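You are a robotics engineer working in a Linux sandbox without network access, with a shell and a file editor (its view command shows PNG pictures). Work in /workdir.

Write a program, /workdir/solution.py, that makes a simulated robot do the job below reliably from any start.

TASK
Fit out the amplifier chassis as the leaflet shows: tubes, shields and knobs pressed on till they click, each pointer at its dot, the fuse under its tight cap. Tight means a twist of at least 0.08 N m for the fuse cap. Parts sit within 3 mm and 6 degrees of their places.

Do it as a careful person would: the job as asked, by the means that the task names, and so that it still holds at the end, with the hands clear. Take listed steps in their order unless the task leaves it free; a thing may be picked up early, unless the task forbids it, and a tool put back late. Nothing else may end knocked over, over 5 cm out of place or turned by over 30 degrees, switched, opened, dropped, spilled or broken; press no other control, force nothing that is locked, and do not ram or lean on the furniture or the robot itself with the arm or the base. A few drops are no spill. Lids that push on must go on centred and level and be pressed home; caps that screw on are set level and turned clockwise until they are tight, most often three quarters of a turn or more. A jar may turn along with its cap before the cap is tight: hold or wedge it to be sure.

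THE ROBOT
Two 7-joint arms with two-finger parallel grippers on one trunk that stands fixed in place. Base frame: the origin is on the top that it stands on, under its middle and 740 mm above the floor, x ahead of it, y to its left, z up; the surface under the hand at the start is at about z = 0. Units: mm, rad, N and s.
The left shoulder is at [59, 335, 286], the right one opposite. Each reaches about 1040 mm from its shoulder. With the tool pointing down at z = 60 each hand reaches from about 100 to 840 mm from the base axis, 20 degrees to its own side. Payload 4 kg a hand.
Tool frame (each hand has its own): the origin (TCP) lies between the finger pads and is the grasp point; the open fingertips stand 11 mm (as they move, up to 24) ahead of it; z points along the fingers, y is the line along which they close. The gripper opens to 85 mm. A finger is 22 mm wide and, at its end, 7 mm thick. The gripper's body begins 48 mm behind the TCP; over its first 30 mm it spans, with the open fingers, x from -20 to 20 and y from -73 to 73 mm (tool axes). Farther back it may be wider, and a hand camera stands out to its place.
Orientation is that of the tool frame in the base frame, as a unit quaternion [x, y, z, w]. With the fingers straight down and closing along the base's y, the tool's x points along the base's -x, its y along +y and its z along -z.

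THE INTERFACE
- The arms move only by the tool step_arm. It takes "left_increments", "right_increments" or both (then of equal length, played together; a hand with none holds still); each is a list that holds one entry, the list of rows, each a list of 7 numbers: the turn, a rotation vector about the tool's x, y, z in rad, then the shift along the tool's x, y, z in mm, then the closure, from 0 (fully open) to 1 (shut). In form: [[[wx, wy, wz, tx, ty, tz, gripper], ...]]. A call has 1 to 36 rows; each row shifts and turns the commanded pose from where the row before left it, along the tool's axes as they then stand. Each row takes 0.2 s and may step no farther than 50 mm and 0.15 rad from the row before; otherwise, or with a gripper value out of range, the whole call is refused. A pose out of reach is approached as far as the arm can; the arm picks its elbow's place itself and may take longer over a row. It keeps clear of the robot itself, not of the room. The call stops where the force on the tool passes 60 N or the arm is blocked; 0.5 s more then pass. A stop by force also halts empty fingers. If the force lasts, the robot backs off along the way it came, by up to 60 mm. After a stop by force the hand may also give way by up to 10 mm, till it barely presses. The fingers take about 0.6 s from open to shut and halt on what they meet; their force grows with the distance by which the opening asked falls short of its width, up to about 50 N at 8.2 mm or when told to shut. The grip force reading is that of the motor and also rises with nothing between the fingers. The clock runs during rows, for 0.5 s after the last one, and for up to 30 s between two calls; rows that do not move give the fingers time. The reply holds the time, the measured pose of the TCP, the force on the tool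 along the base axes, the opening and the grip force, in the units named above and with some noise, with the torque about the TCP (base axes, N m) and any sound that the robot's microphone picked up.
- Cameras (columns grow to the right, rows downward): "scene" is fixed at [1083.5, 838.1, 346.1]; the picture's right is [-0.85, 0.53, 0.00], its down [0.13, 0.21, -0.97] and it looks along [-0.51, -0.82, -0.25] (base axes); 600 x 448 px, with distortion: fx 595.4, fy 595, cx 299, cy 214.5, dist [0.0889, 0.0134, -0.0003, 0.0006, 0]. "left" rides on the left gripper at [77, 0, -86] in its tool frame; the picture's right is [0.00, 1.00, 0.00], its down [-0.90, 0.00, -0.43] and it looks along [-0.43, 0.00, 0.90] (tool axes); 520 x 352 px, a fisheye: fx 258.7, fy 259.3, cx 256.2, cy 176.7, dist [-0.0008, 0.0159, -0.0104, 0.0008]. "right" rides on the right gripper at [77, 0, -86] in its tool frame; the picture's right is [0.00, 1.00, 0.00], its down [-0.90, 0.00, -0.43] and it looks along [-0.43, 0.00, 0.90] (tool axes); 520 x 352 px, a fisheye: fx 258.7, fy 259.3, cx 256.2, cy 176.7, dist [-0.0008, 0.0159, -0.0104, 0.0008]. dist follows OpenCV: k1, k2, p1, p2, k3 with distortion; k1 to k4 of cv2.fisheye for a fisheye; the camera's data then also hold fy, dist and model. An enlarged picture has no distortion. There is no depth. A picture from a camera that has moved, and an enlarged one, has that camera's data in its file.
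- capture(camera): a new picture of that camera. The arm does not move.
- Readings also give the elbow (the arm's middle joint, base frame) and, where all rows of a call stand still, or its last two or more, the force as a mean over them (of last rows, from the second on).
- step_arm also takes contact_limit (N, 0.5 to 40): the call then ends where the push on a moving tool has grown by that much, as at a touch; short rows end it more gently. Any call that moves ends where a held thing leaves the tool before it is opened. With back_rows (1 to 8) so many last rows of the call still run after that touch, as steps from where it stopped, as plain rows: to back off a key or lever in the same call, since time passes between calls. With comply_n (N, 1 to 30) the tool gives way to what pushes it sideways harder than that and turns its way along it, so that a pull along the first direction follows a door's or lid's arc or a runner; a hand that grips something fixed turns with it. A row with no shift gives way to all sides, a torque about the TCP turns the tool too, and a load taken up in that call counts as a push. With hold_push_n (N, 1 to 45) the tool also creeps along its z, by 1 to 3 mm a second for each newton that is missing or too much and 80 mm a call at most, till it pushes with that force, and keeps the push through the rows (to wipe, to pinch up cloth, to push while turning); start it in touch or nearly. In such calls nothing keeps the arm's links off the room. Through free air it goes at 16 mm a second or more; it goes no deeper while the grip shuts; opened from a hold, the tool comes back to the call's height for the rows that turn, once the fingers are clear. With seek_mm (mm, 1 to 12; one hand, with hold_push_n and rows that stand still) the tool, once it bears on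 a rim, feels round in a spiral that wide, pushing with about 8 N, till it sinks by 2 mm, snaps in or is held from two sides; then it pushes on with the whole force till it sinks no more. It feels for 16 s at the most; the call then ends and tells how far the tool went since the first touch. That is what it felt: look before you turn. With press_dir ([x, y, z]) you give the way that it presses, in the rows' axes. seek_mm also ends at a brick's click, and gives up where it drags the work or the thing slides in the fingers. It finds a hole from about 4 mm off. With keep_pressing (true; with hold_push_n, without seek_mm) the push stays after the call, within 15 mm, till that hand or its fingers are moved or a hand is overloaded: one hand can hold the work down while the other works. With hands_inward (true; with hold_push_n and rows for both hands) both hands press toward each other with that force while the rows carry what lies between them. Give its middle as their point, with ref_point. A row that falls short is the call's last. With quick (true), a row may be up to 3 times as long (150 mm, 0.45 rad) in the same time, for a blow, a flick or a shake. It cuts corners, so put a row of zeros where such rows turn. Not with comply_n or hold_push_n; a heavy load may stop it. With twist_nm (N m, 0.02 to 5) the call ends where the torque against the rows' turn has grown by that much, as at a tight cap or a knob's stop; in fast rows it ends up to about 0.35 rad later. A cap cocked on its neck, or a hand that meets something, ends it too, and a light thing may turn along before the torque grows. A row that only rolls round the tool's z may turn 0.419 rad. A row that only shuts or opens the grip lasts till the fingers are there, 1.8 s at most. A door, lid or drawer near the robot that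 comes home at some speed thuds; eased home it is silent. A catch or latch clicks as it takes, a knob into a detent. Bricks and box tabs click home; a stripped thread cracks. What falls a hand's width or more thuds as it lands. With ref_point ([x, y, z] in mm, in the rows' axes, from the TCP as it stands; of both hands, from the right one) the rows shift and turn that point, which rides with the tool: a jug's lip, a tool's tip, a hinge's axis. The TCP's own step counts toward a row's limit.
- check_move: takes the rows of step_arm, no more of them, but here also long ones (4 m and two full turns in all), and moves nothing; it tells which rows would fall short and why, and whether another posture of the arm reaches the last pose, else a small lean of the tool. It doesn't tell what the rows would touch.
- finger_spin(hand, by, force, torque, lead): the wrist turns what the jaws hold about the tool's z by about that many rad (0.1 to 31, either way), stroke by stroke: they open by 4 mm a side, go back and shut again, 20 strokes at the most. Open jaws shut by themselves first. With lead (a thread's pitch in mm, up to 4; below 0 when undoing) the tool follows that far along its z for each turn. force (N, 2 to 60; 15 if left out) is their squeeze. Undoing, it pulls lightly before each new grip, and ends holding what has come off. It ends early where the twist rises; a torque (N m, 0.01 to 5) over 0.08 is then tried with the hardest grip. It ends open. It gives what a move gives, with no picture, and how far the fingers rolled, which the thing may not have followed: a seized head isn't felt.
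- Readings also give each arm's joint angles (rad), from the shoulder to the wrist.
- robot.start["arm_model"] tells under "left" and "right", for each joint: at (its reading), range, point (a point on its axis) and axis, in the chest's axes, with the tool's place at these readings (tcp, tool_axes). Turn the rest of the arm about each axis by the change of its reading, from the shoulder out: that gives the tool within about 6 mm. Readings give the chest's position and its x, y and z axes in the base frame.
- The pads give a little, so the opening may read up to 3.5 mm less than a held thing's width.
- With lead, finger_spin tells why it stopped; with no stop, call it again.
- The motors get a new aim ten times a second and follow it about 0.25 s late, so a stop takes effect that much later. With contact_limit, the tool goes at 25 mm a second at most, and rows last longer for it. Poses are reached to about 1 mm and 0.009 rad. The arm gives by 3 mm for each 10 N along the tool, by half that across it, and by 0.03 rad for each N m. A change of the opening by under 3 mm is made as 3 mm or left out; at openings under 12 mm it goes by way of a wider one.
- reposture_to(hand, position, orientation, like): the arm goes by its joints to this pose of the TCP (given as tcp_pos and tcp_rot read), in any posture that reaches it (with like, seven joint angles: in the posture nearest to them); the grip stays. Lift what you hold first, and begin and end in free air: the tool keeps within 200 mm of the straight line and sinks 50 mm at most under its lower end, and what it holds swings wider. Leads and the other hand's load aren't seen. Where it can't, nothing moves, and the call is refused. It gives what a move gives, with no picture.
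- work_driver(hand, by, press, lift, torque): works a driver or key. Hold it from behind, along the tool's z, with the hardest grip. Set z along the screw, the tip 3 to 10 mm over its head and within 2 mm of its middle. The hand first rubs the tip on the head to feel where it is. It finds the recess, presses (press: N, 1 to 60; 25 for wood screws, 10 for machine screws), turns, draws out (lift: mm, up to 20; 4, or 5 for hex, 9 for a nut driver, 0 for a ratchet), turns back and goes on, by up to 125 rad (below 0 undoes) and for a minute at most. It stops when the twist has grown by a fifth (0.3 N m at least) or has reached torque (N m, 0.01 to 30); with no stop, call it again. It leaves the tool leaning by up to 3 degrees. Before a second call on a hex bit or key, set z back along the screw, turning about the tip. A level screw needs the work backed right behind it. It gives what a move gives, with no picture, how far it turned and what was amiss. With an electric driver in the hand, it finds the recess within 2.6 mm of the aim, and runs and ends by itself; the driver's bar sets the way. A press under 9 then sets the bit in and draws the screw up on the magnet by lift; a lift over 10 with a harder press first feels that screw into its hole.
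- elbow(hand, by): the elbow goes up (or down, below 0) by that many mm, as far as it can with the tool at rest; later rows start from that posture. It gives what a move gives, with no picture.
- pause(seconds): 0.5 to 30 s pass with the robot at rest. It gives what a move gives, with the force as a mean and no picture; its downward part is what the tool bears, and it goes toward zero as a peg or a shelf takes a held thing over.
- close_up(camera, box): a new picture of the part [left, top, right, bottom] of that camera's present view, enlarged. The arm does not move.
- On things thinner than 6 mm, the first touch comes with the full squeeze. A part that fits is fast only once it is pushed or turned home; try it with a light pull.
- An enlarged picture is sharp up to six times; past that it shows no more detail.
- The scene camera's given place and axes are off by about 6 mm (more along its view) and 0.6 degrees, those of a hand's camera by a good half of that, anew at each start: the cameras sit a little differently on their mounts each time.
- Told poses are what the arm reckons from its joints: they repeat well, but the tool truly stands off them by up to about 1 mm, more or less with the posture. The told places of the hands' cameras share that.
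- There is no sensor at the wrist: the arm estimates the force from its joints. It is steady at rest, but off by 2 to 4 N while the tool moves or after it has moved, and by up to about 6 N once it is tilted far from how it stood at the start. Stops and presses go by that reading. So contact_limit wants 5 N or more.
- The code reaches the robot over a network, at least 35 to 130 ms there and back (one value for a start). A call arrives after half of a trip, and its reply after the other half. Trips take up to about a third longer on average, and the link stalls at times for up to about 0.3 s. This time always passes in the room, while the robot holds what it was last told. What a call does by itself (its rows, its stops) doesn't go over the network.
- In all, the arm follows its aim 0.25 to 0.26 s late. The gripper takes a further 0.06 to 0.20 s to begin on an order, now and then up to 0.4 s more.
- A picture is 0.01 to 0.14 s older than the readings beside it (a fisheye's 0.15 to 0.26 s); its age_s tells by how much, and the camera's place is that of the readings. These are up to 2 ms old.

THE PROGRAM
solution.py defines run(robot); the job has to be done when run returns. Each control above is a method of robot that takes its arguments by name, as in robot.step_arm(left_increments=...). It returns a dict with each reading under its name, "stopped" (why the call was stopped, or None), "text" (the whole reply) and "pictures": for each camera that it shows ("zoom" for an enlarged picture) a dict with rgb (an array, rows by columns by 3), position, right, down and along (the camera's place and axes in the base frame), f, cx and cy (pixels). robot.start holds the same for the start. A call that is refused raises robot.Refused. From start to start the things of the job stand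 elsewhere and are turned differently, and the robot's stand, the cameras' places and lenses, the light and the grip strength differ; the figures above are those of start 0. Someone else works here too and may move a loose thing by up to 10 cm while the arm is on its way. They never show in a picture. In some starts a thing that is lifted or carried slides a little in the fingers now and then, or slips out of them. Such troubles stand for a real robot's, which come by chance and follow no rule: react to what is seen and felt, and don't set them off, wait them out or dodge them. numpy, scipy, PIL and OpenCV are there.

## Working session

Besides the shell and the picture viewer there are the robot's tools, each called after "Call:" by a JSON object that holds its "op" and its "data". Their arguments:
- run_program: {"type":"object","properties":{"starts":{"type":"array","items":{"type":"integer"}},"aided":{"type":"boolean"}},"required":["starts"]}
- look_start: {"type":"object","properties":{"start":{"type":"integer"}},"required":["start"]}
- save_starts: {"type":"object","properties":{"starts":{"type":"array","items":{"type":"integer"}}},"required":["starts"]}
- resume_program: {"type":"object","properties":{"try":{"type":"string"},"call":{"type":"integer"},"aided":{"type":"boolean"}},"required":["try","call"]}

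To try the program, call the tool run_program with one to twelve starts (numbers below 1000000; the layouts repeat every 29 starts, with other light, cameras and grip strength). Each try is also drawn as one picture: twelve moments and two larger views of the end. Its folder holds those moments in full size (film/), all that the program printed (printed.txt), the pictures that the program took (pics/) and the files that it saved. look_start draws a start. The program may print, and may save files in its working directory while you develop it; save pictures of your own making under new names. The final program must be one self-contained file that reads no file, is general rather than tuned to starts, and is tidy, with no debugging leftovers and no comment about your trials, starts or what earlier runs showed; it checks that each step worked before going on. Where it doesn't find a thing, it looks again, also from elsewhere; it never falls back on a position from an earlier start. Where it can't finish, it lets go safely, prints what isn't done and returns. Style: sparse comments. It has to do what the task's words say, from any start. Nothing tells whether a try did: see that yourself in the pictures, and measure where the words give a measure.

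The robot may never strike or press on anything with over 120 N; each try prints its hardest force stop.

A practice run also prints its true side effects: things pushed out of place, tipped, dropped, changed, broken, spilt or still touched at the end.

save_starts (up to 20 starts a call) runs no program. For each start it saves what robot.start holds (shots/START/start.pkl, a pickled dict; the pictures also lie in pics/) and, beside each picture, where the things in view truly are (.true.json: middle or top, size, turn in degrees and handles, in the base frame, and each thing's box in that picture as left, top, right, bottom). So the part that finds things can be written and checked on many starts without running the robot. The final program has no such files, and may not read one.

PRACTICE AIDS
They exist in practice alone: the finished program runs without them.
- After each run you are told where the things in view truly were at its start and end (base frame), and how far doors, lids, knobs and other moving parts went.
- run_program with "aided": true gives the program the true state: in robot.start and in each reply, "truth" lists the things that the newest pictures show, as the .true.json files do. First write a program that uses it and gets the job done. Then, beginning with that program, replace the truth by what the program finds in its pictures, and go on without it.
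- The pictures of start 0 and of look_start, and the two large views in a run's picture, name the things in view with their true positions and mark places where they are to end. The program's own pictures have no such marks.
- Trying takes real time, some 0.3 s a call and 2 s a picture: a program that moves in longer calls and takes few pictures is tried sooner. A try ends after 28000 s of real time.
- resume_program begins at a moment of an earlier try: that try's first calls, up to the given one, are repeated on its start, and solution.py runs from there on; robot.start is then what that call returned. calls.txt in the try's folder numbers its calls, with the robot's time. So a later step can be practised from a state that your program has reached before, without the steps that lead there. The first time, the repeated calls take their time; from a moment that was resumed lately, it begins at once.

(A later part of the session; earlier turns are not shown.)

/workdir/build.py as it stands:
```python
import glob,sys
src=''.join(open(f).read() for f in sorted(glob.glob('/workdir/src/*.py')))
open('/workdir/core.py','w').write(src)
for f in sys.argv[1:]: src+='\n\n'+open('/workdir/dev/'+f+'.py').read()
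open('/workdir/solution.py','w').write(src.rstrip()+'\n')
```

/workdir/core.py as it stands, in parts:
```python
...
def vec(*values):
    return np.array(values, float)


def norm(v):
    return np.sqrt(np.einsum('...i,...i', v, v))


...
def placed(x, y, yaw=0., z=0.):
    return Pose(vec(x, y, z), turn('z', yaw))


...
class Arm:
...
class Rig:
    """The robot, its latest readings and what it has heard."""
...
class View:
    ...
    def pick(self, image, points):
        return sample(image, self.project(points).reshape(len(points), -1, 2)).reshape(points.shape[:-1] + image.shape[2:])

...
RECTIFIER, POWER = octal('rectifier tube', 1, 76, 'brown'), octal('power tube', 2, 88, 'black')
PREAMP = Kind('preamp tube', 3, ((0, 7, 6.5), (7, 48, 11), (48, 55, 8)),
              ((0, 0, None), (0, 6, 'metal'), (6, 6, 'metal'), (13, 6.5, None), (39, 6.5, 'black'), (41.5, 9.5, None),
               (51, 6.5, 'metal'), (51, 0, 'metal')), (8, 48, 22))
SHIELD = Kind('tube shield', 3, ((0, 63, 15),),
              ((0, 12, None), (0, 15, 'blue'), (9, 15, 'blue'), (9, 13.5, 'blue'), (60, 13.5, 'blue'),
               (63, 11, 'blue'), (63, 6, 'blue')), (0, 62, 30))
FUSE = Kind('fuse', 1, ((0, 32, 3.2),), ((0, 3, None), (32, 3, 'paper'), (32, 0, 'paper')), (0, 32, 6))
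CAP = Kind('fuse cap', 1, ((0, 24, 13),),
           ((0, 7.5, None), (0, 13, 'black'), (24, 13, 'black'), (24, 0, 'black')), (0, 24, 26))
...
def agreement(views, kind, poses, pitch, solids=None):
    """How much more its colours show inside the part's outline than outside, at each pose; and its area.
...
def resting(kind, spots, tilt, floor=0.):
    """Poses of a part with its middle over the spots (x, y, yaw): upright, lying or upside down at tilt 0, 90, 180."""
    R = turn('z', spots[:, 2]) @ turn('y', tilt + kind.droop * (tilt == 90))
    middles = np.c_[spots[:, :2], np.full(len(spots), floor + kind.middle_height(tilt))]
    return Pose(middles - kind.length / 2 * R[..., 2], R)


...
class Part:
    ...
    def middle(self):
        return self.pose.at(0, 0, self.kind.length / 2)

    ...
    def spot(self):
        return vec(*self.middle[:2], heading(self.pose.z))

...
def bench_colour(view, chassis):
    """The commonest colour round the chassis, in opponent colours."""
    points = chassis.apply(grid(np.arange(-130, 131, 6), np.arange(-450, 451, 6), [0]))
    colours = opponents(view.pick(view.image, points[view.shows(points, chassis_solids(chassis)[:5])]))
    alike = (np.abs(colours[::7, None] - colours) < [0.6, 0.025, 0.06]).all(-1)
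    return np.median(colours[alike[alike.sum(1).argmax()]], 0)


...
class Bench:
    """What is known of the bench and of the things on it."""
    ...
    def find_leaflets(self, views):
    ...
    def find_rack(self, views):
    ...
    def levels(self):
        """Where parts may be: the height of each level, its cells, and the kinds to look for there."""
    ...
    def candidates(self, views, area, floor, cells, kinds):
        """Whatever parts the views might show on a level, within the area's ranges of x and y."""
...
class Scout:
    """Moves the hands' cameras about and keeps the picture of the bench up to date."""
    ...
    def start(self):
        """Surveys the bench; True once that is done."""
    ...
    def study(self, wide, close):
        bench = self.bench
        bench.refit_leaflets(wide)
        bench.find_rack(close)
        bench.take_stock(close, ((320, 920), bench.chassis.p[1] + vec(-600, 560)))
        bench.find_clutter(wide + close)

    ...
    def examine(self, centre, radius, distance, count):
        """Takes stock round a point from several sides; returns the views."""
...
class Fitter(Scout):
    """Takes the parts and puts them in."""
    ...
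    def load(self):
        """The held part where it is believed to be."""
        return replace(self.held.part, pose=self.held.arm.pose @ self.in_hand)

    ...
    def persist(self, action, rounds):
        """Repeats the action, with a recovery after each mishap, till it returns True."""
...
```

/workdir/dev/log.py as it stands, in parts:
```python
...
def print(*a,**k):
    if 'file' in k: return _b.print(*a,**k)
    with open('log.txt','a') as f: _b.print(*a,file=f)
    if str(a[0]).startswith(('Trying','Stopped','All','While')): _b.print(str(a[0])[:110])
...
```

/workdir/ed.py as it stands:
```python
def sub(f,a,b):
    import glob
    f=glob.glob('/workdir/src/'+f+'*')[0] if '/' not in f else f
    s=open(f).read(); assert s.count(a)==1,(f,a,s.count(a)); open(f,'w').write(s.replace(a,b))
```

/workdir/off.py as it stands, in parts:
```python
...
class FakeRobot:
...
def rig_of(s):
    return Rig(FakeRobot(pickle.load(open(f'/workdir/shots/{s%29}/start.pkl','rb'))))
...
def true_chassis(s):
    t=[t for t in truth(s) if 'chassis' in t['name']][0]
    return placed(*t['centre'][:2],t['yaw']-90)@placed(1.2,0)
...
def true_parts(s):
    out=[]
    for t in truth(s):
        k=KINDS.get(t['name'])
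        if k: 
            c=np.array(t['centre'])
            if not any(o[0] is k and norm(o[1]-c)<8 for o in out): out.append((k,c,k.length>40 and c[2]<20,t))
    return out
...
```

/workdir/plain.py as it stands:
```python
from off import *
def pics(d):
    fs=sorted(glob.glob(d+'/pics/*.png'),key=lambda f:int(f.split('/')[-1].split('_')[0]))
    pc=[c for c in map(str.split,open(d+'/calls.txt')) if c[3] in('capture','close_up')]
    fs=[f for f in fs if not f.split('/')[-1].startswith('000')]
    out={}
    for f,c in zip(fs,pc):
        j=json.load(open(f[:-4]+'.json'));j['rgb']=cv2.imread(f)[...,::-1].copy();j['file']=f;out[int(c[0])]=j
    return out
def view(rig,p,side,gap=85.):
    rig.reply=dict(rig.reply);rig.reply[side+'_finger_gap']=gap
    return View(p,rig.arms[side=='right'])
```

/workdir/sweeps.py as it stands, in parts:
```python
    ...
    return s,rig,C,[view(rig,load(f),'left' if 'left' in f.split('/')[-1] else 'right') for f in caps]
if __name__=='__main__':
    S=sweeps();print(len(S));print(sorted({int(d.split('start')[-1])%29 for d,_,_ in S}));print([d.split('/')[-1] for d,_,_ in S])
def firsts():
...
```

View /workdir/v/m.png

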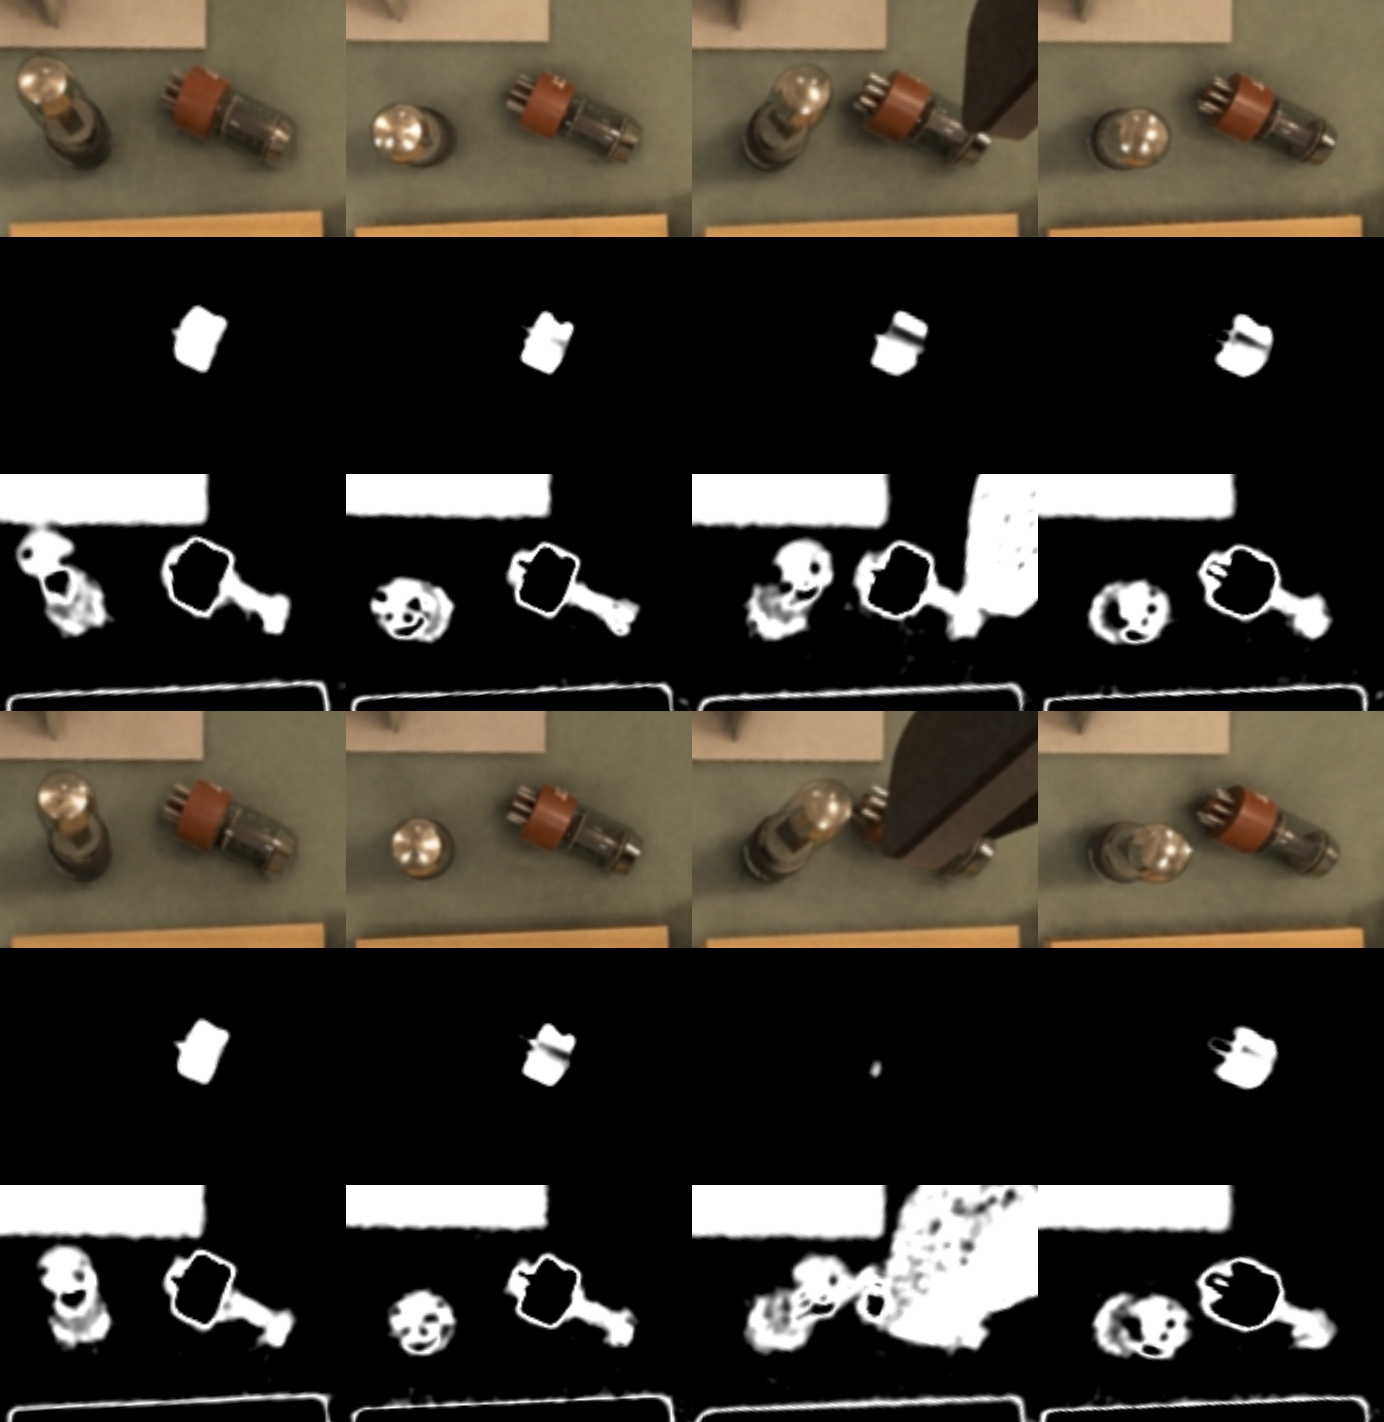

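```bash
cd /workdir && export OMP_NUM_THREADS=1 OPENBLAS_NUM_THREADS=1 && cat > t89.py <<'E'
from plain import *
import core
rig=Rig(FakeRobot(pickle.load(open('shots/1007/start.pkl','rb'))));P=pics('runs/046_start1007');C=true_chassis(21)
rig.arms[0].mount_error=vec(-0.78, -3.36, -4.51,  0.27,  0.05,  0.);rig.arms[1].mount_error=vec(1.35,  0.01,  3.39, -0.32, -0.13, -0.11)
for a in rig.arms:
    c=13 if a.side=='left' else 33
    a.bench_colour=bench_colour(view(rig,P[c],a.side),C)
sp=core.spot_parts
def spy(views,kind,tilt,seeds,floor):
    r=sp(views,kind,tilt,seeds,floor)
    if kind is RECTIFIER and tilt:
        near=seeds[norm(seeds-[565,-253])<14];print('seeds near',near.tolist())
        for s in r: print('  spot',s,agreement(views,kind,resting(kind,s[None],90),10)[0],agreement(views,kind,resting(kind,s[None]+[0,0,180],90),10)[0])
        print('  true',agreement(views,kind,resting(kind,vec((565,-254,63)),90),10)[0])
    return r
core.spot_parts=spy
for lo,mid,hi in((154,170,193),):
    b=Bench(C@placed(1,0))
    V=[view(rig,P[c],'left' if c<mid else 'right') for c in P if lo<=c<=hi]
    wide=[v for v in V if v.lens.get('model')];close=[v for v in V if not v.lens.get('model')]
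    b.find_leaflets(wide);b.find_rack(close)
    for dy in (5.7,7.7):
      for f,cells,kinds in b.levels():
        for p in sorted(b.candidates(close,((320,920),(dy-600,dy+560)),f,cells,[RECTIFIER]),key=lambda p:-p.evidence)[:5]: print(p.kind.name,p.spot.round(),p.tilt,round(p.score,2),round(p.evidence))
E
python3 t89.py
```

```text
seeds near [[556.0, -262.29999999999995], [556.0, -258.29999999999995], [560.0, -262.29999999999995], [564.0, -266.29999999999995], [564.0, -262.29999999999995], [564.0, -246.29999999999995], [564.0, -242.29999999999995], [568.0, -266.29999999999995], [568.0, -262.29999999999995], [568.0, -246.29999999999995], [568.0, -242.29999999999995], [572.0, -246.29999999999995], [572.0, -242.29999999999995]]
  spot [ 556.  -286.3  255. ] [0.4] [-0.01]
  spot [ 416.  -218.3  285. ] [0.38] [0.25]
  spot [ 392.  -174.3  300. ] [0.34] [0.13]
  spot [ 552.  -258.3  120. ] [0.3] [-0.04]
  spot [ 404.  -194.3  120. ] [0.27] [0.25]
  spot [ 548.  -270.3  195. ] [0.27] [-0.04]
  spot [ 568.  -262.3   60. ] [0.27] [0.05]
  spot [ 424.  -214.3  240. ] [0.25] [0.01]
  spot [776.  401.7 195. ] [0.24] [0.02]
  true [0.64]
rectifier tube [ 566. -254.   66.] 90 0.65 524
rectifier tube [ 416. -220.  -69.] 90 0.42 204
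rectifier tube [ 554. -284. -102.] 90 0.4 155
rectifier tube [ 550. -282. -129.] 90 0.37 104
rectifier tube [ 426. -216.  -99.] 90 0.35 83
seeds near [[552.0, -256.29999999999995], [556.0, -260.29999999999995], [560.0, -264.29999999999995], [560.0, -260.29999999999995], [564.0, -264.29999999999995], [564.0, -260.29999999999995], [564.0, -244.29999999999995], [564.0, -240.29999999999995], [568.0, -264.29999999999995], [568.0, -248.29999999999995], [568.0, -244.29999999999995], [568.0, -240.29999999999995], [572.0, -264.29999999999995], [572.0, -248.29999999999995], [572.0, -244.29999999999995]]
  spot [ 560.  -284.3  270. ] [0.42] [0.02]
  spot [ 416.  -220.3  300. ] [0.37] [0.25]
  spot [ 392.  -176.3  300. ] [0.32] [0.12]
  spot [ 552.  -256.3  120. ] [0.32] [-0.02]
  spot [ 420.  -208.3  255. ] [0.32] [0.05]
  spot [ 564.  -260.3   75. ] [0.3] [0.06]
  spot [ 408.  -200.3  300. ] [0.28] [0.26]
  spot [ 544.  -268.3  195. ] [0.27] [0.02]
  spot [ 432.  -224.3  255. ] [0.27] [0.05]
  true [0.64]
rectifier tube [ 566. -254.   66.] 90 0.65 524
rectifier tube [ 416. -220.  -69.] 90 0.42 204
rectifier tube [ 416. -220.  -69.] 90 0.42 204
rectifier tube [ 554. -284. -102.] 90 0.4 155
rectifier tube [ 426. -216.  -99.] 90 0.35 83
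```

```bash
cd /workdir && export OMP_NUM_THREADS=1 OPENBLAS_NUM_THREADS=1 && python3 - <<'E'
from ed import sub
sub('50','''        fused['metal'] = np.where(pale, 2 * fused['black'] - 1, fused['metal']).clip(0) + fused['brown']
''','''        fused['metal'] = np.where(pale, 2 * fused['black'] - 1, fused['metal']).clip(0) \\
            + ndimage.maximum_filter(fused['brown'], 5)
''')
E
python3 build.py && python3 t82.py | grep -v array && cat > t90.py <<'E'
from sweeps import *
import core,time,sys
def replay_survey(d):
    s=int(d.split('start')[-1]);rig=rig_of(s);P=list(pics(d).values())
    if '1007' in d: P=P[:2]+P[2:20]+[p for c,p in pics(d).items() if 55<=c<=70 or 216<=c<=231]
    it=iter(P)
    def look(arm,centre=None,radius=None):
        p=next(it);assert (centre is None)==('zoom' not in p['file']),p['file']
        return View(p,arm)
    Arm.look=look;Arm.move=lambda *a,**k:True;Scout.vantage=lambda *a,**k:None
    F=Fitter(rig);F.start();return s,F
def report(s,b):
    T=true_parts(s%29);C=true_chassis(s%29);used=set();out=[]
    for k,c,l,t in T:
        m=[p for p in b.loose if p.kind is k and norm(p.middle-c)<12]
        used|=set(map(id,m))
        if not m: out.append(f'MISSED {k.name} {c[:2]}')
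    out+=[f'false {p.kind.name} {p.middle[:2].round()} {p.score:.2f}' for p in b.loose if id(p) not in used]
    return f'{(b.chassis.p-C.p)[:2].round(1)} leaflets {[l.p[:2].round().tolist() for l in b.leaflets]} low {min(p.score for p in b.loose if id(p) in used):.2f} {out}'
if __name__=='__main__':
    for d in [f[0] for f in firsts()[:-2]]:
        t=time.time()
        try: s,F=replay_survey(d);print(d.split('/')[-1],round(time.time()-t),report(s,F.bench),flush=True)
        except Exception as e: print(d,'EXC',repr(e),flush=True)
E
nohup python3 t90.py > t90.out 2>&1 &
sleep 480; cat /workdir/t90.out
```

```text
[ 4.72  0.05 -0.27]
[ 4.94  0.07 -0.29]
tube shield [494. 364.  15.] 90 0.8 False
tube shield [554. 258.  15.] 90 0.79 False
tube shield [560. 350.  15.] 90 0.77 False
power tube [ 410. -212.   16.] 90 0.75 False
rectifier tube [ 566. -254.   16.] 90 0.65 False
red knob [626. 354.  10.] 0 0.76 False
cream knob [546. 160.  10.] 0 0.72 False
preamp tube [ 684. -400.   11.] 90 0.78 False
fuse cap [774. 324.  12.] 0 0.69 False
black knob [768. 400.  10.] 0 0.67 False
black knob [690. 228.  10.] 0 0.66 False
preamp tube [ 719. -226.   40.] 0 0.63 False
preamp tube [ 721. -284.   40.] 0 0.57 False
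power tube [ 576. -336.   44.] 0 0.51 False
fuse [ 762. -253.   22.] 0 0.58 False
032_start0 44 [ 0.1 -0.5] leaflets [[421.0, -479.0], [404.0, 81.0]] low 0.48 []
032_start19 40 [ 1.9 -0.4] leaflets [[424.0, -130.0], [401.0, 418.0]] low 0.52 []
032_start24 33 [ 1.1 -0.6] leaflets [[424.0, -480.0], [408.0, 91.0]] low 0.50 []
033_start33 25 [ 0.1 -0.3] leaflets [[471.0, -428.0], [458.0, 13.0]] low 0.48 []
033_start35 22 [ 1.8 -0.6] leaflets [[423.0, -81.0], [409.0, 371.0]] low 0.46 []
034_start23 29 [ 1.2 -0.6] leaflets [[472.0, -80.0], [458.0, 477.0]] low 0.51 ['false power tube [ 768. -200.] 0.34']
034_start24 28 [ 1.2 -0.6] leaflets [[425.0, -479.0], [408.0, 92.0]] low 0.50 []
034_start25 25 [-0.1  0.5] leaflets [[421.0, -479.0], [396.0, 72.0]] low 0.52 []
034_start33 25 [ 0.1 -0.3] leaflets [[471.0, -429.0], [458.0, 13.0]] low 0.48 []
037_start1 20 [ 2.1 -0.2] leaflets [[374.0, -30.0], [409.0, 497.0]] low 0.47 []
037_start13 25 [0.8 0.6] leaflets [[423.0, -79.0], [398.0, 484.0]] low 0.52 []
037_start2 25 [ 1.  -0.1] leaflets [[424.0, -479.0], [418.0, 61.0]] low 0.51 []
037_start21 31 [ 1.  -0.1] leaflets [[424.0, -479.0], [409.0, 70.0]] low 0.50 ['MISSED power tube [ 576. -336.]', 'false preamp tube [ 574. -328.] 0.38']
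037_start27 28 [1.3 0.7] leaflets [[373.0, -29.0], [348.0, 553.0]] low 0.50 []
037_start6 30 [1.1 0.9] leaflets [[423.0, -78.0], [408.0, 372.0]] low 0.46 ['MISSED preamp tube [688. -39.]', 'false power tube [ 710. -181.] 0.33', 'false black knob [684. -51.] 0.33']
038_start294 30 [ 0.6 -0.6] leaflets [[472.0, -429.0], [459.0, 11.0]] low 0.52 []
```

```bash
sleep 400; tail -n +17 /workdir/t90.out
```

```text
038_start297 28 [1.1 0.1] leaflets [[472.0, -428.0], [448.0, 96.0]] low 0.42 []
038_start305 27 [0.3 0.7] leaflets [[373.0, -29.0], [360.0, 549.0]] low 0.47 []
038_start315 24 [0.2 0.5] leaflets [[423.0, -480.0], [398.0, 71.0]] low 0.55 []
043_start294 27 [ 0.7 -0.7] leaflets [[472.0, -430.0], [458.0, 11.0]] low 0.52 []
043_start305 28 [0.2 0.6] leaflets [[373.0, -28.0], [360.0, 550.0]] low 0.47 []
044_start1000 35 [ 1.5 -0.6] leaflets [[473.0, -429.0], [449.0, 192.0]] low 0.46 []
044_start1001 27 [1.1 0.7] leaflets [[373.0, -28.0], [362.0, 551.0]] low 0.48 []
044_start1002 26 [1.  0.3] leaflets [[424.0, -479.0], [398.0, 70.0]] low 0.49 []
045_start1003 35 [ 1.3 -0.3] leaflets [[470.0, -429.0], [450.0, 148.0]] low 0.55 []
045_start1004 27 [ 1.6 -0.5] leaflets [[423.0, -479.0], [401.0, 69.0]] low 0.56 []
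045_start1005 29 [1. 0.] leaflets [[424.0, -130.0], [400.0, 419.0]] low 0.46 []
045_start1006 31 [1.6 0.4] leaflets [[474.0, -429.0], [455.0, 120.0]] low 0.52 []
046_start1007 34 [ 1.2 -0.2] leaflets [[422.0, -478.0], [409.0, 70.0]] low 0.42 []
046_start1008 30 [ 1.2 -0.6] leaflets [[472.0, -429.0], [448.0, 120.0]] low 0.48 []
046_start1009 35 [ 0.3 -0.1] leaflets [[471.0, -79.0], [457.0, 476.0]] low 0.51 ['false preamp tube [ 760. -193.] 0.41']
```

```bash
cd /workdir && export OMP_NUM_THREADS=1 OPENBLAS_NUM_THREADS=1 && python3 - <<'E'
from ed import sub
sub('70','''        self.bench, self.sweeps = None, 0
''','''        self.bench, self.sweeps, self.doubts = None, 0, []
''')
sub('70','''        self.study(wide, close)
        return True
''','''        self.study(wide, close)
        self.doubts = [part.middle for part in bench.loose if part.score < 0.45]
        return True

    def settle_doubts(self):
        """Looks closely at whatever the survey could not make out well; True once that is done."""
        while self.doubts:
            self.examine(self.doubts.pop(), 40, 230, 2)
        return True
''')
sub('80','''        fitter.persist(fitter.start, 3)
''','''        fitter.persist(fitter.start, 3)
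        fitter.persist(fitter.settle_doubts, 14)
''')
E
cat > dev/survey.py <<'E'
_T={};_call0=Rig.call
def _call1(self,name,**k):
    r=_call0(self,name,**k)
    for t in r.get('truth') or []: _T[(t['name'],tuple(np.round(np.array(t['centre'])/8)))]=t
    return r
Rig.call=_call1
_S={'chassis':[],'leaflet':[],'rack':[]}
def _spy(name,key,pick):
    f=globals()[name]
    def g(*a,**k):
        r=f(*a,**k);_S[key].append(round(float(pick(r)),2));return r
    globals()[name]=g
_spy('fit_chassis','chassis',lambda r:r[1]);_spy('fit_leaflet','leaflet',lambda r:r[0]);_spy('spot_rack','rack',lambda r:r[1])
def _report(b):
    K={'rectifier tube':RECTIFIER,'power tube':POWER,'preamp tube':PREAMP,'tube shield':SHIELD,'cartridge fuse':FUSE,'fuse cap':CAP,'red pointer knob':RED,'black pointer knob':BLACK,'cream pointer knob':CREAM}
    used,out=set(),[]
    for t in _T.values():
        if t['name'] in K:
            m=[p for p in b.loose if p.kind is K[t['name']] and norm(p.middle-t['centre'])<12];used|=set(map(id,m))
            if not m: out.append(f"MISSED {t['name']} {t['centre']}")
    return out+[f'false {p.kind.name} {p.middle[:2].round()} {p.score:.2f}' for p in b.loose if id(p) not in used],len(b.loose)
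def run(robot):
    f=Fitter(Rig(robot));f.persist(f.start,3);b=f.bench;n=len(f.doubts);first=_report(b)
    f.persist(f.settle_doubts,14);L=_S['leaflet']
    C=[t for t in _T.values() if 'chassis' in t['name']][0]
    print('chassis',(b.chassis.p[:2]-C['centre'][:2]).round(1),'share',min(_S['chassis']),'leaflets',[max(L[i:i+12]) for i in(0,12,24)],L[36:],'rack',max(_S['rack']),'mounts',[a.mount_error.round(1).tolist() for a in f.arms],first,'doubts',n,_report(b) if n else '')
E
python3 build.py survey
```

```text
(no output)
```

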